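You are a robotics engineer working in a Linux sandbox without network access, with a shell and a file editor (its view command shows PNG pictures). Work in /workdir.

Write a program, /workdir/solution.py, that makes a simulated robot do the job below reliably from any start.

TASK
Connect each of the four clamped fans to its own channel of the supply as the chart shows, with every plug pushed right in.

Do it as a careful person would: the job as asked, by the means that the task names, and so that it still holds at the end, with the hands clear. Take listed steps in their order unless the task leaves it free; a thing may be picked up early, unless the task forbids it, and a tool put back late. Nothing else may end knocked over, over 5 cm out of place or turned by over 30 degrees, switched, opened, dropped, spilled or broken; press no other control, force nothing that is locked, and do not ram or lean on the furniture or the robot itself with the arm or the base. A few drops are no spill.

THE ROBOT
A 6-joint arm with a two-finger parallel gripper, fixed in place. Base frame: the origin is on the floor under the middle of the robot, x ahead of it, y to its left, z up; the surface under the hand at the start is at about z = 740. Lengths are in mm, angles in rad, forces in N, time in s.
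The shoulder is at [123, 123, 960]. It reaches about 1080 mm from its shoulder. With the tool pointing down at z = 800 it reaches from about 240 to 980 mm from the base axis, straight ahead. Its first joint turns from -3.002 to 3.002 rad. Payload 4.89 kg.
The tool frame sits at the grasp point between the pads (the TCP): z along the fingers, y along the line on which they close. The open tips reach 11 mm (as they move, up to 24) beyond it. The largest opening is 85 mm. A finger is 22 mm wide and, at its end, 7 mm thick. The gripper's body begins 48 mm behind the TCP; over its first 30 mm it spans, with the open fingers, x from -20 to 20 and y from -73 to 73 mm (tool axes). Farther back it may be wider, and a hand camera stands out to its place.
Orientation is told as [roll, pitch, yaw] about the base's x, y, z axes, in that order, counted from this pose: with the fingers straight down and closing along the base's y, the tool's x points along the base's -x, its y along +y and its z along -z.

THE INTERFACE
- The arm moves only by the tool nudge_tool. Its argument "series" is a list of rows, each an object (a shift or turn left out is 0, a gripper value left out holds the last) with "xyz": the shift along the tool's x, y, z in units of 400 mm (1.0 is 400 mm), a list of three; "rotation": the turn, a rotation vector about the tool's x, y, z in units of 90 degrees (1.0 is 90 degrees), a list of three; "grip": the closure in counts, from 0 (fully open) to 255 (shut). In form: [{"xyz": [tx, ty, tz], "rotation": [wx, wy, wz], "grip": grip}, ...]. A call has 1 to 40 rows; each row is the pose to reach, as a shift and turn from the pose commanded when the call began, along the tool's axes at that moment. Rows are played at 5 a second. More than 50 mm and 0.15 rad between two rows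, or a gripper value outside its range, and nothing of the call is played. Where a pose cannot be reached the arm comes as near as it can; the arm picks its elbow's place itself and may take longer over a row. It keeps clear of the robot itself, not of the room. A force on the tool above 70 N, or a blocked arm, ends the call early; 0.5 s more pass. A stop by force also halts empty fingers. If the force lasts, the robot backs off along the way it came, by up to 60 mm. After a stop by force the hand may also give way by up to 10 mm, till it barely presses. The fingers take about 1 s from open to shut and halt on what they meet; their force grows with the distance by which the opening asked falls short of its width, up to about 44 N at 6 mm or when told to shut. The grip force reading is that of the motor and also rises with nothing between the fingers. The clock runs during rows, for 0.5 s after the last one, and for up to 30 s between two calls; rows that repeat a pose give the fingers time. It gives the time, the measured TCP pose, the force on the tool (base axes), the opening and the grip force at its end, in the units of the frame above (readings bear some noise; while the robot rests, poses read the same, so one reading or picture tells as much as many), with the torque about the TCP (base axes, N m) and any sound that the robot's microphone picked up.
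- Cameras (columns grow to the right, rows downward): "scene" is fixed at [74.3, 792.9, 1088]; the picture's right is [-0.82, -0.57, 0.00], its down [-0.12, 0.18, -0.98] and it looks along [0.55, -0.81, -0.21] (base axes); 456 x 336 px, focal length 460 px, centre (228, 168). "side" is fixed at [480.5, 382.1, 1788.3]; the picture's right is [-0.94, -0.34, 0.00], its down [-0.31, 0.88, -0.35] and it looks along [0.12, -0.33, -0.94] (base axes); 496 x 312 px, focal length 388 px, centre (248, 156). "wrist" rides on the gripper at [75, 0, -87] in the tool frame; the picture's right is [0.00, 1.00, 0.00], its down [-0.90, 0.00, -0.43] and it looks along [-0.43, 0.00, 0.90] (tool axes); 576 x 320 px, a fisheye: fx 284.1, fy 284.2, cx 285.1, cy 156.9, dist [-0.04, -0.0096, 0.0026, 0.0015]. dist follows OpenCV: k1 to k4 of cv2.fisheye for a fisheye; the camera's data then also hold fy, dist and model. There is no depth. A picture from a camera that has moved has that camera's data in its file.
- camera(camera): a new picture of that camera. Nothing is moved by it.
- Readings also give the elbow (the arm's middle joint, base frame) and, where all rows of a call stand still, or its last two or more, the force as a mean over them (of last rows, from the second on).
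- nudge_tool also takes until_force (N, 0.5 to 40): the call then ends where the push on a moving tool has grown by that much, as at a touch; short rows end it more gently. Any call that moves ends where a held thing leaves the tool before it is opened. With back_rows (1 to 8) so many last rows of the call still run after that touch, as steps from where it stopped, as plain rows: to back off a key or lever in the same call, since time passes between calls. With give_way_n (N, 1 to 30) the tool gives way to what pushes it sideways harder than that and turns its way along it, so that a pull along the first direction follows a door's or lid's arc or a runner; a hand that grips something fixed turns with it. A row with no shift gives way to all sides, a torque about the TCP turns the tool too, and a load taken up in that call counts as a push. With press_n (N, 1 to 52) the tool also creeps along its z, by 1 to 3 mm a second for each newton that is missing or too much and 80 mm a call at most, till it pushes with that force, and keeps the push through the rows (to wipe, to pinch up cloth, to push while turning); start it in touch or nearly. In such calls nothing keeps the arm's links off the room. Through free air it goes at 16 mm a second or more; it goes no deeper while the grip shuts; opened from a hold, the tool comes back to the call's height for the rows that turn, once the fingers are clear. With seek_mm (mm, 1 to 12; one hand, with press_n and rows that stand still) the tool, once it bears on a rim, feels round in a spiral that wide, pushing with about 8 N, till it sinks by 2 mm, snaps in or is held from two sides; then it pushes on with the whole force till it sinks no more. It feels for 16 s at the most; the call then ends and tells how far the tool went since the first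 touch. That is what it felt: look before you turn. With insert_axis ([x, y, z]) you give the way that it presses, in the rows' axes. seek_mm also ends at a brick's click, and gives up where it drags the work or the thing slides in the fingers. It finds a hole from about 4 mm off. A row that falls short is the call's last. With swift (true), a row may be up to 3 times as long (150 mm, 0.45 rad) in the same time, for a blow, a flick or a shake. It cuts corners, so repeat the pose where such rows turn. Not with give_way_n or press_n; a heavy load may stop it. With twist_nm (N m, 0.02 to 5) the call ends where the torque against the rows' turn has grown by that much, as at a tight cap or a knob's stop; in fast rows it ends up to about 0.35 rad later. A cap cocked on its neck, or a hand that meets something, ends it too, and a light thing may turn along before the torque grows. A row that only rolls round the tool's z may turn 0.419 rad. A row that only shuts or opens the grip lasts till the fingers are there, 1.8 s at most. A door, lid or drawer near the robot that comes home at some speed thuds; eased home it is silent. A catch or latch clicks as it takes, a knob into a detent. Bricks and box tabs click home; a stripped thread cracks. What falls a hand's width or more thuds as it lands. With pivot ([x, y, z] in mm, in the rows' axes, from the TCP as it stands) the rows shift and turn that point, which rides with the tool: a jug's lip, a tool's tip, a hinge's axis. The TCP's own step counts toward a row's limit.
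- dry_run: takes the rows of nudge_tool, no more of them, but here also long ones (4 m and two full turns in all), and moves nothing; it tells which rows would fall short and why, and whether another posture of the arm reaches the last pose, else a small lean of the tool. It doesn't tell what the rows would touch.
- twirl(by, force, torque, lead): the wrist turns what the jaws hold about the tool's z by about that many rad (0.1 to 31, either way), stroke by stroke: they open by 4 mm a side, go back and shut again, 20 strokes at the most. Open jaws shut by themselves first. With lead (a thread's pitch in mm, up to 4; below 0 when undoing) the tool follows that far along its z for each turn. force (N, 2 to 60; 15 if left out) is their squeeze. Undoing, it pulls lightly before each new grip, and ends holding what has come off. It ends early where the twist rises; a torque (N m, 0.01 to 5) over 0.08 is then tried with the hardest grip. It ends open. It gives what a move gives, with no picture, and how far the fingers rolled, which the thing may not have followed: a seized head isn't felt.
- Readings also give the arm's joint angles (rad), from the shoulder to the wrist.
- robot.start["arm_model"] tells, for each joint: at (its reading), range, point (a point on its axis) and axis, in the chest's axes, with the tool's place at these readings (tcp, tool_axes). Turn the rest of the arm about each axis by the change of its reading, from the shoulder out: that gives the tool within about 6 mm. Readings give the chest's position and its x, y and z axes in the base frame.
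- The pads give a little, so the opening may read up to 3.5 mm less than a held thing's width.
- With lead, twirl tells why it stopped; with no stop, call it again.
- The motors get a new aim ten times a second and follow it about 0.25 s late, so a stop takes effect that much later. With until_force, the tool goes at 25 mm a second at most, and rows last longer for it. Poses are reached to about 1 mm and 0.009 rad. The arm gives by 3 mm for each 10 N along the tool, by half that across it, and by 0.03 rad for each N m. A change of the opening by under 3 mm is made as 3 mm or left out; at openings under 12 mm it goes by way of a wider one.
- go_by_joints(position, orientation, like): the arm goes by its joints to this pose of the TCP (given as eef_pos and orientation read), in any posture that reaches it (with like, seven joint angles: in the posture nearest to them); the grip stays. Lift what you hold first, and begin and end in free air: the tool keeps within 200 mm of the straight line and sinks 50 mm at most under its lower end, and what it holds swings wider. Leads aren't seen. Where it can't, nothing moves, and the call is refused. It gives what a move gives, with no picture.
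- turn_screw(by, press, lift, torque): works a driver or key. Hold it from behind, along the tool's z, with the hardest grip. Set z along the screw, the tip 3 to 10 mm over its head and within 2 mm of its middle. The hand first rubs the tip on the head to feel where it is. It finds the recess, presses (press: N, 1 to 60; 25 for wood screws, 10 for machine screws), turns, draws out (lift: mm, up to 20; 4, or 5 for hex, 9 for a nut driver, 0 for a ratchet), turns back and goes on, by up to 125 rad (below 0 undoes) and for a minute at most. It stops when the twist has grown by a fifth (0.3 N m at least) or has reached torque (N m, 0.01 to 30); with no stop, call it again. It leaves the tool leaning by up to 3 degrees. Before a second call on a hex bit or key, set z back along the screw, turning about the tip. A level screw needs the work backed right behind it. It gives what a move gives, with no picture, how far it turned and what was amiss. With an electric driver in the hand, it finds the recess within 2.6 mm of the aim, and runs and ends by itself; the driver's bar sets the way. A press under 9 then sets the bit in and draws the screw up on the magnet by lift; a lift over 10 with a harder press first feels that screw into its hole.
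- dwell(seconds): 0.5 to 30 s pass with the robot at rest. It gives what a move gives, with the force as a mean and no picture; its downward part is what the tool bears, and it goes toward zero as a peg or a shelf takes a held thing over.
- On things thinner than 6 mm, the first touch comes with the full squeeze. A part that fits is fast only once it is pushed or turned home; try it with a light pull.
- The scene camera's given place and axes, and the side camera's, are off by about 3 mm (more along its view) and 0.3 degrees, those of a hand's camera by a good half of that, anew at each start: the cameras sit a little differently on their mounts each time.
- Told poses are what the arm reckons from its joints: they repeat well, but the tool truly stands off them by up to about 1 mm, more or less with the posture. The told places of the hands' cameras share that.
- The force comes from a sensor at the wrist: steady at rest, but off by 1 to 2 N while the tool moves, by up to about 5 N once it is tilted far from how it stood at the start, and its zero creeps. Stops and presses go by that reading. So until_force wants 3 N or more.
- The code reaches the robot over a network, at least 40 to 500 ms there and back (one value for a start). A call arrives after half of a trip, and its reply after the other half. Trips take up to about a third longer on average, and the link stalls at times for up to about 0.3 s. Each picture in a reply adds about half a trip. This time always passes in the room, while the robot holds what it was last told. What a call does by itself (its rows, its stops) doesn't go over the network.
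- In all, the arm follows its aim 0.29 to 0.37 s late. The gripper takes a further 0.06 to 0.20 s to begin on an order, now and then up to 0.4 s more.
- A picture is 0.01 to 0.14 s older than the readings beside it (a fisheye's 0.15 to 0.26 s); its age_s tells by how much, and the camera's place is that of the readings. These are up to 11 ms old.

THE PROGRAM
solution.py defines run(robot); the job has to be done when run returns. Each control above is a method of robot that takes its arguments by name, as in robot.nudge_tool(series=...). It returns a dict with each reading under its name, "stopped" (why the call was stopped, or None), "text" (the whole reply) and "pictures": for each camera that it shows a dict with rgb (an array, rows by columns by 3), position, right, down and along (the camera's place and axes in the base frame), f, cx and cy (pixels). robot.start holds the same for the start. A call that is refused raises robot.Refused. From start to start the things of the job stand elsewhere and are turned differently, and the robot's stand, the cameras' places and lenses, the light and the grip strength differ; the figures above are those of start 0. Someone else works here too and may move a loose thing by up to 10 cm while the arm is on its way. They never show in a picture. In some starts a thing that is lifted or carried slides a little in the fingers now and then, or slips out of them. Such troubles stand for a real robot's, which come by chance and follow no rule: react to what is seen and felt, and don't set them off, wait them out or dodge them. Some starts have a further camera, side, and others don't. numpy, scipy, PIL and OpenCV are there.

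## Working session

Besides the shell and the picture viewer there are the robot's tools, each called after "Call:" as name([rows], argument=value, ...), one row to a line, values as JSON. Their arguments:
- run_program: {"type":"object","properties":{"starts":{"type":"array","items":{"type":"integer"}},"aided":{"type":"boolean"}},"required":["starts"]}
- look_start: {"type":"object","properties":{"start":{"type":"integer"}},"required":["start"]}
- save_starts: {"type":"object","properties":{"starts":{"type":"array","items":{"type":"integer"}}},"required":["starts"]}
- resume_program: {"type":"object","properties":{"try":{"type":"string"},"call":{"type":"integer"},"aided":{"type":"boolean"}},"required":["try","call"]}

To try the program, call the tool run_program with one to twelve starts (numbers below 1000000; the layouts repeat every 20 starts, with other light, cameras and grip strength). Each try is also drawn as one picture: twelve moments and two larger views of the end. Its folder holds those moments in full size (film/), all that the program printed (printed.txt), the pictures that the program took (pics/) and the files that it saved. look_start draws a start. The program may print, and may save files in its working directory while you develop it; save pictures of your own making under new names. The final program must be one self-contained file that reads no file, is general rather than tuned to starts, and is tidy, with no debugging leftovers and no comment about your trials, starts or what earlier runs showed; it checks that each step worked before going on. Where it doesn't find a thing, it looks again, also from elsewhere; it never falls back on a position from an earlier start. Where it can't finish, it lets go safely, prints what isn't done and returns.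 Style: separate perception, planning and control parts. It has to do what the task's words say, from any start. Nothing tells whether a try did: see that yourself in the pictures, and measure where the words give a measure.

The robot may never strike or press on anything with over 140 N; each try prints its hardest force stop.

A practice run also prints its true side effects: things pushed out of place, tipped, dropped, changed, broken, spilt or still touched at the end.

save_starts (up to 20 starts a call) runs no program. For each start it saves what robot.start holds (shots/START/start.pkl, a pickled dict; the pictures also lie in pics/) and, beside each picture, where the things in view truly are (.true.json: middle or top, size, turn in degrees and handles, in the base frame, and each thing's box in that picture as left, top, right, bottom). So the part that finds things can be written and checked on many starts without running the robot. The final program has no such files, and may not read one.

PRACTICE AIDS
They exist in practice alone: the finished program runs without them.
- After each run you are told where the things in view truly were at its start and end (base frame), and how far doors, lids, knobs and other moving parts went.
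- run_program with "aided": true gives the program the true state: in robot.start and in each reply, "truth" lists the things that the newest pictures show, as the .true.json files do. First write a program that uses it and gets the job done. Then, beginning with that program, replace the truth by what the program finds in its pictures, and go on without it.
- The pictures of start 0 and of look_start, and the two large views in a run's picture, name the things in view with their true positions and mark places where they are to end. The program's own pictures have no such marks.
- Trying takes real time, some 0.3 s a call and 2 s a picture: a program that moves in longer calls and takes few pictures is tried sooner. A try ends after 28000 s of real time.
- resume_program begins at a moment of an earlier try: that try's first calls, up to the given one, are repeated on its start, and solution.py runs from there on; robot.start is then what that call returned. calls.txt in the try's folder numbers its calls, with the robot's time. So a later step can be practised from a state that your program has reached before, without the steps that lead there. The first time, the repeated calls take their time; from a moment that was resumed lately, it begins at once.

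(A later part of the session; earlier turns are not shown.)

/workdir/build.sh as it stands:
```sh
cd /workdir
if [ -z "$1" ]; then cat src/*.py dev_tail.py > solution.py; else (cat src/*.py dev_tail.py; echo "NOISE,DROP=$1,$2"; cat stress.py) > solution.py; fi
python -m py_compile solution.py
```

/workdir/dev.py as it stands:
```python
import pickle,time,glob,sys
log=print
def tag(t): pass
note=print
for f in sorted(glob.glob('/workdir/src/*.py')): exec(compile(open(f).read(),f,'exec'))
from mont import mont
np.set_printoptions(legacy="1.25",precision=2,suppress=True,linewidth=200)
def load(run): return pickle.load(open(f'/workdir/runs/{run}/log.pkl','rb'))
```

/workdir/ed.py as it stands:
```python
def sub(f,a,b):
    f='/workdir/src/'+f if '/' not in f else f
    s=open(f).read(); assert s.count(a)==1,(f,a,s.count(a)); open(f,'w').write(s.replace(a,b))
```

```bash
cd /workdir && cat src/d_plugs.py
```

```text
# --------------------------------------------------------------------------------------
# Perception: the plugs and cords on the table
# --------------------------------------------------------------------------------------

RAISED = 14.0


class Scene:
    """The table in front of the rig, as one or more views show it."""

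    def __init__(self, views, rig):
        self.views, self.rig = views, rig

    def blend(self, points):
        """The layers at points of the rig's frame; views that are nearer count for more."""
        points = self.rig.to_base(points)
        total, weights = 0.0, 0.0
        for view in self.views:
            layers = view.sample(view.layers, points)
            weight = layers[..., SEEN:] * (300 / np.linalg.norm(points - view.origin, axis=-1, keepdims=True)) ** 4
            total, weights = total + weight * layers, weights + weight
        return (total / (weights + 1e-6)).astype(np.float32)

    def filled(self, points, besides=None):
        """Whether something is at each point: no view may show bare table behind it.

        besides: a plug that doesn't count, even where it fills the sight past a point.
        """
        possible, shown = True, besides is None
        for view in self.views:
            layers = view.sample(view.layers, self.rig.to_base(points))
            solid, seen = layers[..., SOLID] > 0.6, layers[..., SEEN] > 0.5
            possible = possible & (solid | ~seen)
            if besides is not None:
                rays = points - self.rig.from_base(view.origin)
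                behind = points - rays * (points[..., 2:] - besides.kind.height / 2) / rays[..., 2:]
                blur = 3 + 0.025 * np.linalg.norm(rays[..., :2], axis=-1)
                shown = shown | (seen & ~besides.covers(behind, blur))
        return possible & shown

    def clutter(self, points, besides=None):
        """Over points on the table: whether something lies there, and whether a cord hangs above."""
        raised = [self.filled(points + z * UP, besides) for z in np.arange(RAISED, 58, 2)]
        return self.filled(points + CORD_RADIUS * UP, besides), np.any(raised, axis=0)

    def holds_plug(self, socket):
        """Whether a cord comes out of the socket."""
        near = [self.filled(lattice(socket.tail + z * UP, X_AXIS, np.arange(-14.0, 1, 2), Y_AXIS, np.arange(-9.0, 10)))
                for z in np.arange(-8, 5, 2)]
        share = np.mean(np.any(near, axis=(0, 2)))
        if share < 1: log("holds", socket.name, share)
        return share > 0.5

    def cord_map(self):
        """A function that tells for places on the table how well they lie on a cord."""
        corner = np.array([-450.0, -550.0])
        points = lattice([*corner, CORD_RADIUS], X_AXIS, np.arange(500.0), Y_AXIS, np.arange(1100.0))
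        ridge = cv2.GaussianBlur(self.blend(points)[..., LIGHT], (0, 0), 1)
        ridge = ridge / np.maximum(ndimage.maximum_filter(ridge, 5), 0.4)
        return lambda places: ndimage.map_coordinates(ridge, (places - corner).T, order=1)


@functools.cache
def plug_pattern(kind, yaw, step):
    """Weights for the layers round a plug, by layer; rows run along the rig's x."""
    span = np.arange(-round(36 / step), round(36 / step) + 1) * step
    points = lattice(np.zeros(3), X_AXIS, span, Y_AXIS, span)
    ahead, aside = points @ heading(yaw), abs(points @ heading(yaw + np.pi / 2))

    def patch(back, front, inner, outer):
        inside = (np.clip(np.minimum(ahead - back, front - ahead) / step + 0.5, 0, 1)
                  * np.clip(np.minimum(aside - inner, outer - aside) / step + 0.5, 0, 1))
        return inside / inside.sum()

    end, side, tip = kind.length / 2, kind.width / 2, kind.length / 2 + kind.tip_length
    pattern = np.zeros((3,) + ahead.shape, np.float32)
    pattern[DARK if kind is WIDE else LIGHT] = patch(-end, end, -9, side) - 0.6 * patch(-end, end, side, side + 5)
    pattern[SOLID] = (0.2 * patch(end, tip, -9, kind.tip_width / 2) - 0.2 * patch(tip, tip + 5, -9, side)
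                      - 0.2 * patch(-end - 8, -end, 4, side + 1))
    pattern[LIGHT] += 0.3 * patch(-end - 20, -end, -9, 2) - 0.2 * patch(tip, tip + 12, -9, 3)
    return pattern


def find_plugs(scene, kind, xs, ys, yaws):
    """The places on a grid where a plug of this kind seems to lie, best first."""
    step = float(xs[1] - xs[0])
    layers = scene.blend(lattice([0, 0, 0.6 * kind.height], X_AXIS, xs, Y_AXIS, ys))
    best, best_yaw = np.full(layers.shape[:2], -1.0), np.zeros(layers.shape[:2])
    for yaw in yaws:
        score = sum(cv2.filter2D(layers[..., layer], -1, weights, borderType=cv2.BORDER_CONSTANT)
                    for layer, weights in enumerate(plug_pattern(kind, float(yaw), step)))
        best_yaw[score > best] = wrap(yaw)
        best = np.maximum(best, score)
    best[np.ix_(xs > PLATE_FRONT, abs(ys) < PLATE_WIDTH / 2 + 35)] = -1
    found = []
    for row, column in sorted(np.argwhere((best > 0.55) & (best == ndimage.maximum_filter(best, 5))).tolist(),
                              key=lambda cell: -best[tuple(cell)]):
        plug = Plug(kind, float(xs[row]), float(ys[column]), float(best_yaw[row, column]), float(best[row, column]))
        if all(plug.distance(other) > 13 for other in found):
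            found.append(plug)
    return found


def find_all_plugs(scene, kind):
    return find_plugs(scene, kind, np.arange(-310, 40, 1.5), np.arange(-500, 500, 1.5),
                      np.radians(np.arange(-180, 180, 6)))


def find_plug_again(scene, plug):
    """A plug's exact place from a close view, or None if it no longer lies where it did."""
    span = np.arange(-46, 46, 0.5)
    yaws = np.radians(round(np.degrees(plug.yaw)) + np.arange(-20, 21, 2))
    found = find_plugs(scene, plug.kind, plug.x + span, plug.y + span, yaws)
    return next((other for other in found if other.distance(plug) < 9), None)


def follow_cord(scene, plug, limit):
    """Smooth paths along the cords from a plug's tail, step by step.

    Yields the length so far and the paths' ends, directions and costs, best first.
    """
    step, turns = 3.0, np.linspace(-0.24, 0.24, 9)
    places, ways, costs = plug.tail[None, :2], np.array([plug.yaw + np.pi]), np.zeros(1)
    for length in np.arange(step, limit, step):
        ways = (ways[:, None] + turns).ravel()
        places = np.repeat(places, len(turns), axis=0) + step * np.column_stack([np.cos(ways), np.sin(ways)])
        costs = (costs[:, None] + 10 * turns ** 2).ravel() + 1 - scene.cord_map(places)
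        order = np.argsort(costs)
        cells = np.round(np.column_stack([places, 10 * ways])[order]) @ [1e6, 1e3, 1]
        keep = order[np.sort(np.unique(cells, return_index=True)[1])[:2500]]
        places, ways, costs = places[keep], ways[keep], costs[keep]
        yield length, places, ways, costs


def link_costs(scene, start, ends):
    """How badly a cord of the right length fits the pictures from one plug to each of the others."""
    tails, yaws = np.array([end.tail[:2] for end in ends]), np.array([end.yaw for end in ends])
    best = np.full(len(ends), 60.0)
    for length, places, ways, costs in follow_cord(scene, start, 1.15 * CORD_LENGTH):
        misfit = (np.sum((places[:, None] - tails) ** 2, axis=2) / 9 + (wrap(ways[:, None] - yaws) / 0.4) ** 2
                  + ((length - CORD_LENGTH) / 10) ** 2)
        best = np.minimum(best, (costs[:, None] + misfit).min(axis=0))
    return best


def find_leads(scene):
    """The loose leads as (wide plug, small plug), paired by their cords; None if that fails.

    Where cords run together and leave two readings, the one with more alike leads is taken.
    """
    wides, smalls = (find_all_plugs(scene, kind)[:len(FANS)] for kind in (WIDE, SMALL))
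    if min(len(wides), len(smalls)) < len(FANS):
        return None
    costs = np.array([link_costs(scene, wide, smalls) for wide in wides])

    def total(order):
        spans = [wide.distance(smalls[index]) for wide, index in zip(wides, order)]
        return costs[range(len(wides)), order].sum() + min(np.std(spans) / 3, 8)

    order = min(itertools.permutations(range(len(smalls))), key=total)
    log("pairs", order, costs[range(len(wides)), order], np.sort([total(o) for o in itertools.permutations(range(4))])[:2])
    if costs[range(len(wides)), order].max() > 40:
        return None
    return [[wide, smalls[index]] for wide, index in zip(wides, order)]


def match_plugs(known, found):
    """For each plug known from before, the one found now that it has become, or None."""
    lost = 2.6
    costs = np.full((len(known), len(found) + len(known)), lost)
    for (row, before), (column, now) in itertools.product(enumerate(known), enumerate(found)):
        costs[row, column] = 0.5 * np.log1p(before.distance(now) / 5) + 4 * max(0, 1.0 - now.score)
    _, columns = optimize.linear_sum_assignment(costs)
    return [found[column] if column < len(found) else None for column in columns]


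def find_tip(view, guess, forward, kind):
    """The end of a held plug's tip against the table, on the level of a guess; None if not clear."""
    step = 0.25
    along, across = np.arange(-16, 14, step), np.linspace(-0.3, 0.3, 7) * kind.tip_width
    strip = view.sample(view.layers, lattice(guess, forward, along, np.cross(UP, forward), across))
    solid = np.median(strip[..., SOLID], axis=1)
    run = int(2.5 / step)
    for index in range(run, len(along) - run):
        if solid[index] < 0.6 and solid[index:index + run].mean() < 0.35:
            return guess + along[index] * forward if solid[:index].mean() > 0.85 else None
    return None


def find_midline(view, position, axes):
    """How far along the tool's y the shut fingers show, seen against bare table."""
    across = np.arange(-16, 16.1, 0.2)
    points = lattice(position + axes @ [FINGER_WIDTH / 2, 0, FINGER_TIP], axes[:, 2], np.arange(-9.0, -4), axes[:, 1], across)
    profile = ndimage.gaussian_filter1d(np.median(view.sample(view.rgb[..., 0], points), axis=0), 2, order=1)
    return float(across[np.argmax(profile * (across < -3))] + across[np.argmin(profile * (across > 3))]) / 2
```

```bash
cd /workdir && cat src/e_plan.py src/g_arm.py
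```

```text
# --------------------------------------------------------------------------------------
# Planning: which plug goes next, and how the fingers get to it
#
# A lead is a pair of ends, wide and small; an end is a loose Plug or the Socket it sits in.
# A pose of the hand over the table is given as a Plug, too: the place and way of the fingers.
# --------------------------------------------------------------------------------------

GRASP_BACK, SIDE_ROOM = 2.5, 6.5
RIG_FRONT = np.array([[0.0, y, z] for y in np.arange(-280.0, 281, 5) for z in (50.0, 85.0 if abs(y) < 120 else 70.0)]
                     + [[PLATE_FRONT, y, 3.0] for y in np.arange(-310.0, 311, 5)])


def clearance(points, pose):
    """Each point's level distance from the hand and its camera, with the fingers on the table."""
    offset = points - pose.point()
    ahead, aside, height = offset @ heading(pose.yaw), offset @ heading(pose.yaw + np.pi / 2), points[:, 2]
    beyond = np.array([abs(ahead) - np.interp(height, [40, 45, 70], [11, 13, 15]),
                       abs(aside) - np.interp(height, [10, 38, 44, 85], [22, 27, 48, 65])])
    hand = np.linalg.norm(np.maximum(beyond, 0), axis=0) + np.minimum(beyond.max(axis=0), 0)
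    return np.where(height > 65, np.minimum(hand, np.hypot(ahead + 85, aside) - 40), hand)


def risk(distance, spread):
    return 0.5 - 0.5 * np.tanh(distance / spread)


def bump_risk(pose, ends):
    """The risk that the hand meets the rig or a plug that sits in it."""
    bodies = [end.spot + [-back, side, 5] for end in ends if isinstance(end, Socket)
              for back in (5, 15, end.kind.length + 3) for side in (-8, 8)]
    return float(risk(clearance(np.vstack([RIG_FRONT, *bodies]), pose).min() - 2, 3))


@functools.cache
def grasp_pose(plug):
    """Where the fingers take a plug. Near the rig they come askew and turn it as they shut."""
    poses = [plug.moved(-GRASP_BACK, turn=turn) for turn in np.linspace(-0.45, 0.45, 7)]
    return min(poses, key=lambda pose: bump_risk(pose, ()) + (pose.yaw - plug.yaw) ** 2)


def swung(plug, socket):
    """A loose plug as its stiff cord will turn it, once the other end sits in the socket."""
    span = plug.y - socket.y
    return replace(plug, yaw=float(np.sign(span) * min(abs(span) - 130, 250) / 200))


@functools.cache
def cord_course(lead):
    """Points on the cord of a lead with a seated end, and their distances along it from a socket."""
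    first, last = (end.tail for end in lead)
    out, back = (X_AXIS if isinstance(end, Socket) else heading(end.yaw) for end in lead)
    t = np.linspace(0, 1, 60)[:, None]
    for reach in np.arange(20, 300, 8):
        points = ((1 - t) ** 3 * first + 3 * (1 - t) ** 2 * t * (first - reach * out)
                  + 3 * (1 - t) * t ** 2 * (last - reach * back) + t ** 3 * last)
        run = np.append(0, np.cumsum(np.linalg.norm(np.diff(points, axis=0), axis=1)))
        if run[-1] > CORD_LENGTH - 10:
            break
    runs = run, run[-1] - run
    points[:, 2] = np.max([end.tail[2] * np.cos(np.minimum(far / 150, 1) * np.pi / 2)
                           for end, far in zip(lead, runs)], axis=0)
    return points, np.min([far for end, far in zip(lead, runs) if isinstance(end, Socket)], axis=0)


@functools.cache
def hindrance(plug, lead):
    """How much a lead's seated plugs and their arching cord are in the way of taking a plug."""
    if not any(isinstance(end, Socket) for end in lead):
        return 0.0
    points, far = cord_course(lead)
    pose = grasp_pose(plug)
    cords = risk(clearance(points, pose), 3.5 + 0.07 * far) * (far < (200 if plug in lead else 280))
    return 0.5 * float(cords.max()) + 1.5 * bump_risk(pose, lead)


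def carry_cost(plug, other, socket):
    """Long ways tangle the leads; so do such as drag the other end or put a loop in the cord."""
    dragged = max(0.0, abs(socket.y - other.y) - 280) / 100 if isinstance(other, Plug) else 0.0
    looped = (plug.y - other.y) * (socket.y - other.y) < 0
    return ((socket.y - plug.y) / 250) ** 2 + dragged + 0.25 * looped


def plan_next(leads, chart, handicaps):
    """The first step of the order of work that keeps cords best off the plugs still to be taken.

    handicaps gives the plugs that may be taken now, each with an extra cost for doing so.
    A step is (the lead's index, the end's index, the socket).
    """
    links = [(channel, fan) for fan, channel in chart.items()]

    def steps(state):
        used = set(itertools.chain(*state))
        unused = [link for link in links if used.isdisjoint(link)]
        for (index, lead), side in itertools.product(enumerate(state), (0, 1)):
            plug, other = lead[side], lead[1 - side]
            if isinstance(plug, Socket):
                continue
            taking = sum(hindrance(plug, each) for each in state) + 3 * (grasp_pose(plug).yaw - plug.yaw) ** 2
            for link in [link for link in links if other in link] or unused:
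                socket = link[side]
                ends = socket, swung(other, socket) if isinstance(other, Plug) else other
                after = state[:index] + (ends[::-1] if side else ends,) + state[index + 1:]
                yield taking + carry_cost(plug, other, socket) + rest(after), plug, (index, side, socket)

    @functools.cache
    def rest(state):
        return min((cost for cost, _, _ in steps(state)), default=0.0)

    options = [(cost + handicaps[plug], step) for cost, plug, step in steps(tuple(map(tuple, leads))) if plug in handicaps]
    log("plan", [(round(c, 2), s[0], s[1], s[2].y) for c, s in sorted(options, key=lambda o: o[0])[:4]])
    return min(options, key=lambda option: option[0])[1]


@dataclass(frozen=True)
class Approach:
    """How the fingers get round a plug without a cord between them.

    They come down shut at the landing and slide to the entry just above the plugs, pushing raised
    cords aside. There they open: over the plug, or on the table ahead of it if cords lie beside it.
    A cord across the plug is pushed forward, and the plug drawn back from under it by the retreat.
    """
    cost: float
    landing: Plug
    entry: Plug
    retreat: float


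def crossing_cord(cells, span):
    """Where a cord crosses a plug's axis and its slant (ahead per left), or None."""
    cords = span[np.argwhere(cells)]
    near = cords[(abs(cords[:, 0] - 8) < 42) & (abs(abs(cords[:, 1]) - 17) < 8)]
    sides = near[near[:, 1] > 0], near[near[:, 1] < 0]
    if min(map(len, sides)) < 8:
        return None
    left, right = (np.median(side, axis=0) for side in sides)
    slant = (left[0] - right[0]) / (left[1] - right[1])
    return left[0] - slant * left[1], slant


def plan_approach(scene, plug, ends):
    pose, span = grasp_pose(plug), np.arange(-84.0, 85, 1.5)
    points = lattice(pose.point(), heading(pose.yaw), span, heading(pose.yaw + np.pi / 2), span)
    low, raised = (cells & (points[..., 0] < PLATE_FRONT - 16) for cells in scene.clutter(points, besides=plug))
    crossing, slant = crossing_cord(low | raised, span) or (-np.inf, 0.0)
    covered = crossing > -FINGER_WIDTH / 2 - 3

    def share(cells, ahead, left, half_width, margin):
        inside = cells[np.ix_(abs(span - ahead) < FINGER_WIDTH / 2 + margin, abs(span - left) < half_width + margin)]
        return min(1.0, inside.sum() / 20)

    def landing_cost(ahead, left):
        wrong_side = (ahead > crossing + slant * left - 10) == covered
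        return (share(raised, ahead, left, FINGER_DEPTH, 2) + 0.3 * share(raised, ahead, left, FINGER_DEPTH, 8)
                + wrong_side + np.hypot(ahead - entry, left) / 200 + 2 * bump_risk(pose.moved(ahead, left), ends))

    front = GRASP_BACK + plug.kind.length / 2 + plug.kind.tip_length + FINGER_WIDTH / 2 + 3
    entries = {0.0: 0.4 * share(low, 0, 0, plug.kind.width / 2 + SIDE_ROOM + FINGER_DEPTH, 0),
               front: 0.15 + covered + 0.6 * share(low, front, 0, FINGER_DEPTH, 1) + 2 * bump_risk(pose.moved(front), ends)}
    entry = min(entries, key=entries.get)
    landing = min(itertools.product(entry + np.arange(-48, 37, 12), np.arange(-48, 49, 8)), key=lambda spot: landing_cost(*spot))
    return Approach(entries[entry] + landing_cost(*landing) + 0.2 * covered, pose.moved(*landing), pose.moved(entry),
                    max(0.0, front + 2 - crossing) if covered else 0.0)


def plan_pinch(scene, plug, ends):
    """A pose on a plug's cord where the fingers have room to take it instead of the plug."""
    options = []
    for length, places, ways, _ in itertools.islice(follow_cord(scene, plug, 130), 5, None, 3):
        pose = Plug(plug.kind, *map(float, places[0]), float(wrap(ways[0] + np.pi)))
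        hand = pose if abs(pose.yaw) < np.pi / 2 else replace(pose, yaw=float(wrap(pose.yaw + np.pi)))
        low, raised = scene.clutter(lattice(pose.point(), heading(pose.yaw), np.arange(-13.0, 14, 1.5),
                                            heading(pose.yaw + np.pi / 2), np.arange(-18.0, 19, 1.5)), besides=pose.moved(45))
        options.append((2 * bump_risk(hand, ends) + min(1, raised.sum() / 20) + 0.5 * min(1, low.sum() / 20)
                        + length / 300, pose, hand))
    log("pinch", [round(o[0], 2) for o in options])
    return min(options, key=lambda option: option[0])[1:]


def plan_free_spot(scene, near, other=None):
    """A clear place on the table close to a point, within the cord's reach of the other end."""
    xs, ys = np.arange(-280.0, -50, 2), np.arange(-400.0, 401, 2)
    points = lattice(np.zeros(3), X_AXIS, xs, Y_AXIS, ys)
    low, raised = scene.clutter(points)
    room = ndimage.distance_transform_edt(~(low | raised), sampling=2)
    cost = np.maximum(0, 45 - room) + np.linalg.norm((points - near)[..., :2], axis=2) / 15
    cost += 100 * ((points[..., 0] < -225) | (points[..., 0] > -90))
    if other is not None:
        cost += np.maximum(0, np.linalg.norm(points - other.tail, axis=2) - 0.7 * CORD_LENGTH)
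    return points[np.unravel_index(np.argmin(cost), cost.shape)]

# --------------------------------------------------------------------------------------
# Control: the arm
# --------------------------------------------------------------------------------------

SHUT, WIDE_OPEN = 0.0, 85.0
GRIP_GAPS = (0.0, 11.2, 18.3, 25.1, 35.3, 52.4, 85.0)
GRIP_COUNTS = (255, 220, 200, 180, 150, 100, 0)


class Arm:
    """Moves the tool along straight lines and keeps track of the commanded pose."""

    def __init__(self, robot):
        self.robot = robot
        self.reading = robot.start
        self.aim, self.aim_axes = self.position, self.axes
        self.grip = 0
        self.mount = np.zeros(6)

    @property
    def position(self):
        return np.array(self.reading["eef_pos"], float)

    @property
    def axes(self):
        turn = Rotation.from_euler("xyz", self.reading["orientation"])
        return turn.as_matrix() @ tool_axes()

    @property
    def gap(self):
        return float(self.reading["finger_gap"])

    @property
    def force(self):
        return np.array(self.reading["force"], float)

    def heard(self, sound):
        return sound in str(self.reading.get("heard", ""))

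    def look(self):
        return View(self.robot.camera(camera="wrist")["pictures"]["wrist"], self.mount)

    def move(self, position, axes=None, gap=None, step=45.0, settle=1, **stops):
        """Goes straight to a pose; returns whether it got there without being stopped."""
        position = np.array(position, float)
        axes = self.aim_axes if axes is None else axes
        if gap is not None:
            self.grip = int(round(np.interp(gap, GRIP_GAPS, GRIP_COUNTS)))
        shift = self.aim_axes.T @ (position - self.aim)
        turn = Rotation.from_matrix(self.aim_axes.T @ axes).as_rotvec()
        count = int(max(1, np.ceil(np.linalg.norm(shift) / step), np.ceil(np.linalg.norm(turn) / 0.13)))
        count = min(count, 40 - settle)
        rows = [{"xyz": (shift * k / count / 400).tolist(),
                 "rotation": (turn * k / count / (np.pi / 2)).tolist(),
                 "grip": self.grip} for k in range(1, count + 1)]
        self.reading = self.robot.nudge_tool(series=rows + rows[-1:] * settle, **stops)
        stopped = bool(self.reading["stopped"])
        if stopped:
            line = (position - self.aim) / (np.linalg.norm(position - self.aim) + 1e-9)
            position = self.aim + line * (line @ (self.position - self.aim))
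        self.aim, self.aim_axes = position, axes
        if stopped or np.linalg.norm(self.force) < 4:
            self._catch_up(0.0 if stopped else np.interp(np.linalg.norm(shift), [4, 8, 30], [0, 0.5, 1]))
        return not stopped

    def _catch_up(self, share):
        """Moves the reckoned pose toward the measured one, so that the next move makes up the error."""
        error = self.position - self.aim
        self.aim = self.aim + error * (1.0 if np.linalg.norm(error) > 2.5 else share)
        if Rotation.from_matrix(self.axes.T @ self.aim_axes).magnitude() > 0.025:
            self.aim_axes = self.axes

    def shift(self, by, **options):
        return self.move(self.aim + by, **options)

    def set_gap(self, gap):
        self.move(self.aim, gap=gap, settle=2)
```

```bash
cd /workdir && cat src/h_job.py; cat stress.py; cat dev_tail.py
```

```text
# --------------------------------------------------------------------------------------
# Control: the job
# --------------------------------------------------------------------------------------

LOOKOUTS = ((720, 0, 1100), (650, 200, 1150), (650, -200, 1150), (850, 0, 1150), (520, 0, 1150))
# Places to look from, in the rig's frame: x, y, z of the tool, its yaw and its lean.
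CHART_LOOK = (-40, 0, 260, 0.0, 0.9)
SOCKET_LOOKS = ((-50, 0, 150, 0.0, 0.6), (-50, 212, 130, 0.0, 0.6), (-10, 100, 160, -0.4, 0.3),
                (-10, -100, 160, 0.4, 0.3), (-50, -212, 130, 0.0, 0.6))
TABLE_LOOKS = ((-45, -170, 300, 0.0, -0.25), (-255, -170, 343, 0.0, -0.05),
               (-255, 170, 343, 0.0, -0.05), (-45, 170, 300, 0.0, -0.25))
OTHER_ANGLES = ((0, 0, 0), (-15, 40, 25), (10, -45, 15), (-30, -15, 40))

CARRY_HEIGHT, CLEAR_HEIGHT = 68.0, 104.0
TOUCH_FORCE, SNAG_FORCE, PUSH_FORCE = 4.0, 4.5, 26.0
AIM_OFFSETS = ((0, 0), (0, 0), (0, 1.6), (0, -1.6), (1.5, 0), (-1.5, 0))
MOST_ROUNDS = 20


class Unfinished(Exception):
    """The job can't go on."""


class Job:
    def __init__(self, robot):
        self.arm = Arm(robot)
        self.rig = self.chart = self.scene = None
        self.leads, self.unseen = [], set()
        self.misses = collections.Counter()
        self.table_level, self.midline = FINGER_TIP, 0.0
        self.brush = 1

    def work(self):
        self.read_rig()
        self.sort_leads()
        self.feel_table()
        pressed = False
        for _ in range(MOST_ROUNDS):
            if any(isinstance(end, Plug) for end in self.ends):
                self.connect_one()
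                pressed = False
            elif not pressed:
                pressed = self.press_all_home()
            else:
                return
            self.survey()
        raise Unfinished("too many attempts")

    @property
    def ends(self):
        return list(itertools.chain(*self.leads))

    def open_fans(self):
        return [fan.name for fan in FANS if [(self.chart or {}).get(fan), fan] not in self.leads]

    # ---- moving in the rig's frame ----

    def go(self, pose, height, **options):
        """Takes the fingers to a pose, with their tips at a height over the table."""
        return self.arm.move(self.rig.to_base(pose.point(up=self.table_level + height)),
                             tool_axes(self.rig.yaw + pose.yaw), **options)

    @property
    def place(self):
        """The fingertips' place in the rig's frame."""
        return self.rig.from_base(self.arm.position) - self.table_level * UP

    def rise(self, height=CLEAR_HEIGHT):
        if self.place[2] < height - 3:
            self.arm.shift((height - self.place[2]) * UP, step=25)

    def carry(self, pose):
        """Lifts what is held over the cords and takes it to a pose; tells whether it came freely."""
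        lift = CARRY_HEIGHT - self.place[2]
        return (lift < 30 or self.arm.shift(lift * UP, step=10, until_force=SNAG_FORCE)) \
            and self.slide(pose, CARRY_HEIGHT, step=10)

    def look_from(self, looks, offset):
        views = []
        for x, y, z, yaw, lean in looks:
            self.arm.move(self.rig.to_base(np.add([x, y, z], offset)), tool_axes(self.rig.yaw + yaw, lean), gap=WIDE_OPEN)
            views.append(self.arm.look())
        return views

    # ---- finding out how things stand ----

    def read_rig(self):
        """Finds the supply, measures the sockets and reads the chart."""
        tag("rig")
        for lookout, offset in zip(LOOKOUTS, itertools.cycle(OTHER_ANGLES)):
            self.arm.move(lookout, tool_axes(0, 0.35), gap=WIDE_OPEN)
            self.rig = find_supply(self.arm.look())
            if self.rig is None:
                continue
            chart_view, *socket_views = self.look_from((CHART_LOOK,) + SOCKET_LOOKS, offset)
            fit = fit_rig(socket_views, self.rig)
            if fit is not None:
                self.rig, self.arm.mount = fit
                chart_view.remount(self.arm.mount)
                self.chart = read_chart(chart_view, socket_views[0], self.rig)
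                if self.chart is not None:
                    return
        raise Unfinished("the supply, the fans or the chart could not be made out")

    def sort_leads(self):
        """Finds the plugs and which two belong to each lead."""
        tag("survey")
        for offset in OTHER_ANGLES:
            self.scene = Scene(self.look_from(TABLE_LOOKS, offset), self.rig)
            self.leads = find_leads(self.scene) or []
            if self.leads:
                return
        raise Unfinished("the four leads could not be made out")

    def feel_table(self):
        """Touches a bare spot with shut fingers, to learn their height and their line in the picture."""
        tag("feel")
        x, y, _ = plan_free_spot(self.scene, -140 * X_AXIS)
        spot = Plug(SMALL, x, y, 0.0)
        self.go(spot, 40, gap=SHUT)
        self.go(spot, 8, step=5, until_force=TOUCH_FORCE)
        self.midline = float(np.clip(find_midline(self.arm.look(), self.arm.position, self.arm.axes), -3, 3))
        if not self.go(spot, -5, step=1.5, until_force=TOUCH_FORCE) and abs(self.place[2]) < 2.5:
            self.table_level += self.place[2]
        log("table", self.table_level, "midline", self.midline)
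        self.rise()

    def survey(self):
        """Looks over the table and brings the ends of the leads up to date."""
        tag("survey")
        for offset in OTHER_ANGLES:
            self.scene = Scene(self.look_from(TABLE_LOOKS, offset), self.rig)
            self.unseen = set()
            for side, kind in enumerate((WIDE, SMALL)):
                loose = [lead for lead in self.leads
                         if isinstance(lead[side], Plug) or not self.scene.holds_plug(lead[side])]
                if not loose:
                    continue
                known = [lead[side] if isinstance(lead[side], Plug) else fallen_from(lead[side]) for lead in loose]
                for lead, plug in zip(loose, match_plugs(known, find_all_plugs(self.scene, kind))):
                    if plug is not None:
                        lead[side] = plug
                    elif isinstance(lead[side], Plug):
                        self.unseen.add(lead[side])
            log("leads", " | ".join(" ".join(f"[{e.y:.0f}]" if isinstance(e, Socket) else f"({e.x:.0f},{e.y:.0f},{np.degrees(e.yaw):.0f};{e.score:.2f})" for e in lead) for lead in self.leads), self.unseen)
            if not self.unseen:
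                return
        if all(isinstance(end, Socket) or end in self.unseen for end in self.ends):
            raise Unfinished("a plug is nowhere to be seen")

    # ---- one plug ----

    def connect_one(self):
        """Takes the plug that should go next and plugs it in, or else brings it to a better place."""
        handicaps = {plug: 0.5 * plan_approach(self.scene, plug, self.ends).cost + 0.15 * self.misses[index, side]
                     for index, lead in enumerate(self.leads) for side, plug in enumerate(lead)
                     if isinstance(plug, Plug) and plug not in self.unseen}
        index, side, socket = plan_next(self.leads, self.chart, handicaps)
        lead, misses = self.leads[index], self.misses[index, side]
        self.misses[index, side] += 1
        plug, other = self.look_closely(lead[side]), lead[1 - side]
        if plug is None:
            note("moved")
            if misses % 2 == 0:
                return
            plug = lead[side]
        log("take", plug, "to", socket.name, "turn", round(grasp_pose(plug).yaw - plug.yaw, 2), "bump", round(bump_risk(grasp_pose(plug), self.ends), 2))
        note(f"{plug.kind.name[0]}{socket.y:.0f}")
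        if bump_risk(grasp_pose(plug), self.ends) > 0.6 and misses % 3 != 2 or misses % 4 == 3:
            lead[side] = self.haul(plug, other)
        elif self.take(plug, high=misses % 2 == 1):
            lead[side] = socket if self.insert(socket) else self.put_aside(plug.kind, other)
        self.rise()

    def look_closely(self, plug):
        tag("hover")
        self.go(plug.moved(25), CLEAR_HEIGHT, gap=SHUT)
        view = self.arm.look()
        self.scene = Scene(self.scene.views + [view], self.rig)
        return find_plug_again(Scene([view], self.rig), plug)

    def holds(self, kind):
        return -1.5 < self.arm.gap - kind.width < 1.3

    def lower(self, pose, height):
        """Brings the fingers straight down, gently; tells whether they got about that low."""
        far = self.place[2] > height + 15
        if (not far or self.go(pose, height + 8, step=5, until_force=TOUCH_FORCE)) \
                and self.go(pose, height, step=2, until_force=TOUCH_FORCE):
            return True
        log("stopped at", self.place)
        self.arm.shift(1.0 * UP)
        return self.place[2] < height + 4.5

    def slide(self, pose, height, step=4):
        """Moves the fingers along gently; tells whether nothing held them back."""
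        return self.go(pose, height, step=step, until_force=SNAG_FORCE)

    def take(self, plug, high):
        """Grips a plug by its sides. high: with the fingertips above cords that lie beside it."""
        pose, opening = grasp_pose(plug), plug.kind.width + 2 * SIDE_ROOM
        over, height = plug.kind.height + 2, 4.0 if high else 1.0
        approach = plan_approach(self.scene, plug, self.ends)
        landing, entry = approach.landing, approach.entry  #DEV
        if landing != pose or approach.retreat: note(f"land{(landing.point() - pose.point()) @ heading(pose.yaw):.0f},{(landing.point() - pose.point()) @ heading(pose.yaw + np.pi / 2):.0f}{'F' * (entry != pose)}R{approach.retreat:.0f}:{approach.cost:.2f}")  #DEV
        self.go(approach.landing, CLEAR_HEIGHT - 10)
        self.lower(approach.landing, over)
        if self.place[2] > WIDE.width + 5 or approach.landing != approach.entry and not self.slide(approach.entry, self.place[2]):
            note("BLOCKED")
            return False
        if approach.entry == pose:
            self.arm.set_gap(opening)
            self.lower(pose, height)
        else:
            self.lower(approach.entry, height)
            self.arm.set_gap(opening)
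            self.slide(pose, self.place[2])
        if self.place[2] > plug.kind.height - 3.5 or np.linalg.norm((self.place - pose.point())[:2]) > 5:
            note("ONTOP")
            return False
        self.arm.set_gap(SHUT)
        if not self.holds(plug.kind):
            note(f"GAP{self.arm.gap:.1f}")
            on_its_side = abs(self.arm.gap - plug.kind.height) < 1.3
            self.arm.set_gap(opening)
            if on_its_side:
                self.tip_over(plug)
            return False
        if approach.retreat:
            self.slide(pose.moved(-approach.retreat), self.place[2] + 1.5, step=2)
        return True

    def tip_over(self, plug):
        """Lays a plug that stands on its narrow side flat, by brushing over it."""
        self.brush = -self.brush
        start, end = (grasp_pose(plug).moved(left=side * self.brush) for side in (22, -16))
        self.rise(CARRY_HEIGHT)
        self.go(start, CARRY_HEIGHT, gap=SHUT)
        if self.lower(start, plug.kind.height + 1.5):
            self.slide(end, self.place[2])

    def see_tip(self, kind, guess):
        """The held plug's tip in the tool's frame as the picture shows it, or None.

        The guess gives the level on which it is looked for.
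        """
        view, position, axes = self.arm.look(), self.arm.position, self.arm.axes
        found = find_tip(view, position + axes @ guess + kind.tip_height / 2 * UP, -axes[:, 0], kind)
        return None if found is None else (axes.T @ (found - kind.tip_height / 2 * UP - position), axes.T @ (found - view.origin))

    def bring_tip(self, tip, target, **options):
        """Moves the tool so that the held plug's tip comes to a point of the rig's frame."""
        return self.arm.move(self.rig.to_base(target) - self.arm.axes @ tip, **options)

    def insert(self, socket):
        """Carries the plug just gripped to a socket and pushes it home; tells whether it went in."""
        kind = socket.kind
        tag("held")
        tip = np.array([-GRASP_BACK - kind.length / 2 - kind.tip_length, self.midline,
                        self.table_level + self.place[2] - kind.height / 2])
        seen = self.see_tip(kind, tip)
        tip = tip if seen is None else seen[0]
        log("tip", tip, seen is None, "height", self.place[2])
        for offset in AIM_OFFSETS:
            if not self.carry(Plug(kind, -108.0, socket.y, 0.0)) or not self.holds(kind):
                note("LOST")
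                return False
            tag("stage")
            seen = self.see_tip(kind, tip)
            if seen is not None:
                point, ray = seen
                tip = point + ray * (tip[0] - point[0]) / ray[0]
                tip[1] = self.midline
            log("tip", tip, seen is None)
            if not FINGER_TIP - 14 < tip[2] < FINGER_TIP + 5:
                note("ASKEW")
                return False
            depth = self.push_in(socket, tip, np.array([0.0, *offset]))
            if depth is None:
                note("LOST")
                return False
            if self.arm.heard("snap") or depth > kind.tip_length - 2:
                note(f"ok{depth:.1f}" + ("" if self.arm.heard("snap") else "NOSNAP"))
                self.let_go_seated(kind)
                return True
            note(f"MISS{depth:.1f}")
            if depth < 1.5:
                tip[0] += depth
            self.arm.shift(-18 * heading(self.rig.yaw), step=5)
        return False

    def push_in(self, socket, tip, offset):
        """Lines the tip up with a socket and pushes; gives how deep it went, or None if it is lost."""
        tag("pre")
        target = socket.spot + offset + 0.3 * UP
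        self.bring_tip(tip, target - 15 * X_AXIS, step=15, settle=2)
        if not self.holds(socket.kind):
            return None
        opening = find_opening(self.arm.look(), self.rig, socket.spot, socket.kind.opening, (3, 4))
        if opening is not None:
            target[1] = self.rig.from_base(opening)[1] + offset[1]
        self.bring_tip(tip, target - 5 * X_AXIS, step=4, until_force=TOUCH_FORCE)
        log("aim", None if opening is None else self.rig.from_base(opening) - socket.spot, "err", self.rig.from_base(self.arm.position + self.arm.axes @ tip) - target)
        self.bring_tip(tip, target + (socket.kind.tip_length + 10) * X_AXIS, step=1, until_force=PUSH_FORCE)
        return self.rig.from_base(self.arm.position + self.arm.axes @ tip)[0] if self.holds(socket.kind) else None

    def let_go_seated(self, kind):
        self.arm.move(self.arm.position - 0.3 * heading(self.rig.yaw))
        self.arm.set_gap(kind.width + 10)

    def put_aside(self, kind, other):
        """Lays what the fingers hold on a clear spot; gives the plug as it is then expected to lie."""
        x, y, _ = self.place
        spot = Plug(kind, float(x), float(y), 0.0)
        if self.arm.gap > 1.5:
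            x, y, _ = plan_free_spot(self.scene, self.place, other)
            spot = Plug(kind, float(x), float(y), 0.0)
            self.carry(spot)
            self.lower(spot, 2.0)
        self.arm.set_gap(kind.width + 2 * SIDE_ROOM)
        return spot

    def haul(self, plug, other):
        """Draws a plug that the hand can't get at to a clear spot by its cord."""
        note("HAUL")
        pose, hand = plan_pinch(self.scene, plug, self.ends)
        self.go(hand, CLEAR_HEIGHT - 10, gap=18)
        if not self.lower(hand, 0.3):
            return plug
        self.arm.set_gap(SHUT)
        tag("pinch"); self.arm.look()  #DEV
        log("pinched", self.arm.gap)
        if self.arm.gap < 3 * CORD_RADIUS:
            x, y, _ = plan_free_spot(self.scene, plug.point() - 90 * X_AXIS, other)
            spot = replace(plug, x=float(x), y=float(y), yaw=0.0)
            end = spot.moved(-plug.distance(pose), turn=float(wrap(hand.yaw - pose.yaw)))
            if self.slide(replace(hand, x=hand.x - 45), 8) and self.carry(end):
                self.lower(end, 2.0)
                plug = spot
        self.arm.set_gap(18)
        return plug

    # ---- the last check ----

    def press_all_home(self):
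        """Takes each seated plug once more and pushes it, in case later work has eased it out."""
        all_there = True
        for socket in sorted(self.ends, key=lambda end: -end.y):
            kind = socket.kind
            pose, height = Plug(kind, -kind.length / 2 - GRASP_BACK - 1, socket.y - self.midline, 0.0), socket.spot[2] - kind.height / 2
            self.go(pose, CLEAR_HEIGHT - 15, gap=kind.width + (12 if kind is WIDE else 24))
            if self.lower(pose, height):
                self.arm.set_gap(SHUT)
            if self.holds(kind):
                self.arm.shift(13 * heading(self.rig.yaw), step=1.5, until_force=PUSH_FORCE)
                log("pressed", socket.name, self.place)
                if self.arm.heard("snap"): note("RESNAP")
                self.let_go_seated(kind)
            else:
                note(f"EMPTY{self.arm.gap:.1f}")
                lead = next(lead for lead in self.leads if socket in lead)
                lead[lead.index(socket)] = fallen_from(socket)
                all_there = False
                self.arm.set_gap(kind.width + 12)
            self.rise(CLEAR_HEIGHT - 15)
        self.rise()
        return all_there

    def stand_clear(self):
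        """Puts down whatever is held and lifts the hand away."""
        if self.scene is not None and self.place[2] < CLEAR_HEIGHT:
            if self.arm.grip == GRIP_COUNTS[0]:
                self.put_aside(WIDE, None)
            self.rise(2 * CLEAR_HEIGHT)


def fallen_from(socket):
    return Plug(socket.kind, -25.0, socket.y, 0.0)


def run(robot):
    job = Job(robot)
    try:
        job.work()
        print("All four fans are connected as the chart shows.")
    except (Unfinished, robot.Refused) as trouble:
        job.stand_clear()
        print(f"Not done: {trouble}. Not connected: {', '.join(job.open_fans()) or 'none'}.")

# ---- stress wrapper ----
_rng=[None]; _drops=[0]
_run2=run
def run(robot):
    _rng[0]=np.random.default_rng(int(np.asarray(robot.start['pictures']['wrist']['rgb']).sum())); _run2(robot)
if NOISE:
    _hind=hindrance
    def hindrance(plug,lead): return NOISE*bump_risk(grasp_pose(plug),lead)
    _plan=plan_next
    def plan_next(leads,chart,h): return _plan(leads,chart,{p:0.3*v+0.5*_rng[0].random() for p,v in h.items()})
if DROP:
    def _drop(job,what):
        _drops[0]+=1; note('DROP'+what); job.arm.move(job.arm.aim,gap=26,settle=1); job.arm.set_gap(SHUT)
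    _carry=Job.carry
    def carry(self,pose):
        if _TAG[0]=='held' and _drops[0]<3 and _rng[0].random()<DROP:
            f=_rng[0].random()*1.3-0.3
            if f<0: self.arm.shift((CARRY_HEIGHT*(1+2*f))*UP,step=10)
            else:
                x,y,_=self.place; yaw=np.arctan2(-self.arm.axes[1,0],-self.arm.axes[0,0])
                _carry(self,Plug(pose.kind,x+f*(pose.x-x),y+f*(pose.y-y),yaw*(1-f)))
            _drop(self,f'{f:.1f}'); _TAG[0]='x'; return False
        return _carry(self,pose)
    Job.carry=carry
    _push=Job.push_in
    def push_in(self,socket,tip,offset):
        if _drops[0]<3 and _rng[0].random()<DROP*0.6:
            d=_rng[0].choice([4,15,30]); self.bring_tip(tip,socket.spot-d*X_AXIS,step=15); _drop(self,f'pre{d}'); return None
        return _push(self,socket,tip,offset)
    Job.push_in=push_in

# ---- development wrapper ----
import pickle as _pickle, time as _time, traceback as _tb
np.set_printoptions(legacy="1.25",precision=2, suppress=True, linewidth=200)
_LOG=[]; _TAG=['']
_F=open('trace.txt','w')
def _p(*a): print(*a,file=_F,flush=True)
def log(*a): _p('   ',*a)
_NOTES=[]
def note(t): _NOTES.append(t); _p('    NOTE',t)
def tag(t): _TAG[0]=t
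class _Rec:
    def __init__(s,r):
        s._r=r; s.start=r.start; s.Refused=r.Refused; s.last=r.start; s.n=0
    def __getattr__(s,name):
        f=getattr(s._r,name)
        def call(**kw):
            l=f(**kw); s.n+=1
            if name=='camera':
                _LOG.append(dict(name=_TAG[0],n=s.n,pic=l['pictures'][kw['camera']],p=np.array(s.last['eef_pos']),o=s.last['orientation'],gap=s.last['finger_gap'],truth=l.get('truth')))
                tr=l.get('truth')
                _p(f'[{s.n}] pic {len(_LOG)-1} {_TAG[0]}')
            elif 'eef_pos' in l:
                s.last=l
                _p(f"[{s.n}] t={l['t']} {l['eef_pos']} {l['orientation']} F{l['force']} gap {l['finger_gap']} {l.get('heard','')} {(l['stopped'] or '')[:70]}")
            return l
        return call
_run=run
def run(robot):
    t=_time.time()
    try: _run(_Rec(robot))
    finally:
        _pickle.dump(_LOG,open('log.pkl','wb')); print('real',round(_time.time()-t),'cpu',round(_time.process_time()))
        print(' '.join(_NOTES))
        for l in _SUM: print(l)
_SUM=[]
```

```bash
cd /workdir && cat > final.py <<'EOF'
"""Builds the clean solution.py from src/ (drops log/tag/note statements and #DEV lines)."""
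import ast, glob, sys, re
text = "".join(open(f).read() for f in sorted(glob.glob("src/*.py")))
text = "\n".join(l for l in text.split("\n") if not l.rstrip().endswith("#DEV"))
def isdev(n):
    if isinstance(n, ast.Expr) and isinstance(n.value, ast.Call) and isinstance(n.value.func, ast.Name) and n.value.func.id in ("log", "tag", "note"):
        return True
    return isinstance(n, ast.If) and not n.orelse and all(isdev(b) for b in n.body)
drop = set()
for n in ast.walk(ast.parse(text)):
    if isinstance(n, ast.stmt) and isdev(n):
        drop |= set(range(n.lineno, n.end_lineno + 1))
text = "\n".join(l for i, l in enumerate(text.split("\n"), 1) if i not in drop)
text = re.sub(r"\n{4,}", "\n\n\n", text)
text = re.sub(r"\n+(# -{80,}\n# [A-Z])", r"\n\n\n\1", text)
tree = ast.parse(text)
names = [n.id for n in ast.walk(tree) if isinstance(n, ast.Name) and isinstance(n.ctx, ast.Load)] + [n.attr for n in ast.walk(tree) if isinstance(n, ast.Attribute) and isinstance(n.ctx, ast.Load)]
for n in ast.walk(tree):
    if isinstance(n, (ast.FunctionDef, ast.ClassDef)) and n.name not in names and n.name not in ("run", "__init__"): print("unused def", n.name)
    if isinstance(n, ast.Name) and isinstance(n.ctx, ast.Store) and n.id not in names and n.id != "_": print("unused name", n.id, n.lineno)
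    if isinstance(n, ast.alias) and (n.asname or n.name) not in names: print("unused import", n.name)
for f in ast.walk(tree):
    if isinstance(f, ast.FunctionDef):
        loads = {n.id for n in ast.walk(f) if isinstance(n, ast.Name) and isinstance(n.ctx, ast.Load)}
        for n in ast.walk(f):
            if isinstance(n, ast.Name) and isinstance(n.ctx, ast.Store) and n.id not in loads and n.id != "_": print("unused local", f.name, n.id)
            if isinstance(n, ast.arg) and n.arg not in loads and n.arg not in ("self", "_"): print("unused arg", f.name, n.arg)
long = [(i, len(l)) for i, l in enumerate(text.split("\n"), 1) if len(l) > 110]
print("lines", text.count("\n"), "long", len(long), long if "-v" in sys.argv else "")
assert not re.search(r"\b(log|tag|note)\(", text)
open("solution.py", "w").write(text)
compile(text, "solution.py", "exec")
EOF
python final.py; cat ed.py; cat inhand2.py; ls runs | tail -30
```

```text
unused name labels 303
unused local glyph labels
lines 1183 long 24 
def sub(f,a,b):
    f='/workdir/src/'+f if '/' not in f else f
    s=open(f).read(); assert s.count(a)==1,(f,a,s.count(a)); open(f,'w').write(s.replace(a,b))
exec(open('dev.py').read())
import re
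run=sys.argv[1]; a,b=int(sys.argv[2]),int(sys.argv[3])
L=load(run); T=open(f'runs/{run}/trace.txt').read()
for i,l in enumerate(L):
    if a<=i<=b and l['name'] in('held','stage') and l['truth']:
        R=Rotation.from_euler('xyz',l['o']).as_matrix()@tool_axes()
        ts=[t for t in l['truth'] if 'plug' in t['name']]
        t=min(ts,key=lambda t:np.linalg.norm(t['centre']-l['p']-R[:,2]*20))
        d=R.T@(t['centre']-l['p'])
        seg=T.split(f'pic {i} ')[1]; est=re.search(r'tip (.*)',seg).group(1); nt=re.search(r'NOTE (.*)',seg).group(1)
        print(i,l['name'],t['name'][0],d,'yaw',round(t['yaw']+90-np.degrees(l['o'][2])),'tilt',t['tilt'],t['size'],'gap',l['gap'],est[:45],nt)
print(t)
012_start102
012_start103
012_start104
012_start105
013_start107
013_start108
013_start109
013_start110
014_start111
014_start112
014_start113
014_start114
015_start100
015_start115
015_start116
015_start118
016_start1
017_start1
018_start113
018_start121
019_start107
019_start124
020_start132
020_start135
021_start126
021_start138
022_start123
022_start137
023_start125
023_start136
```

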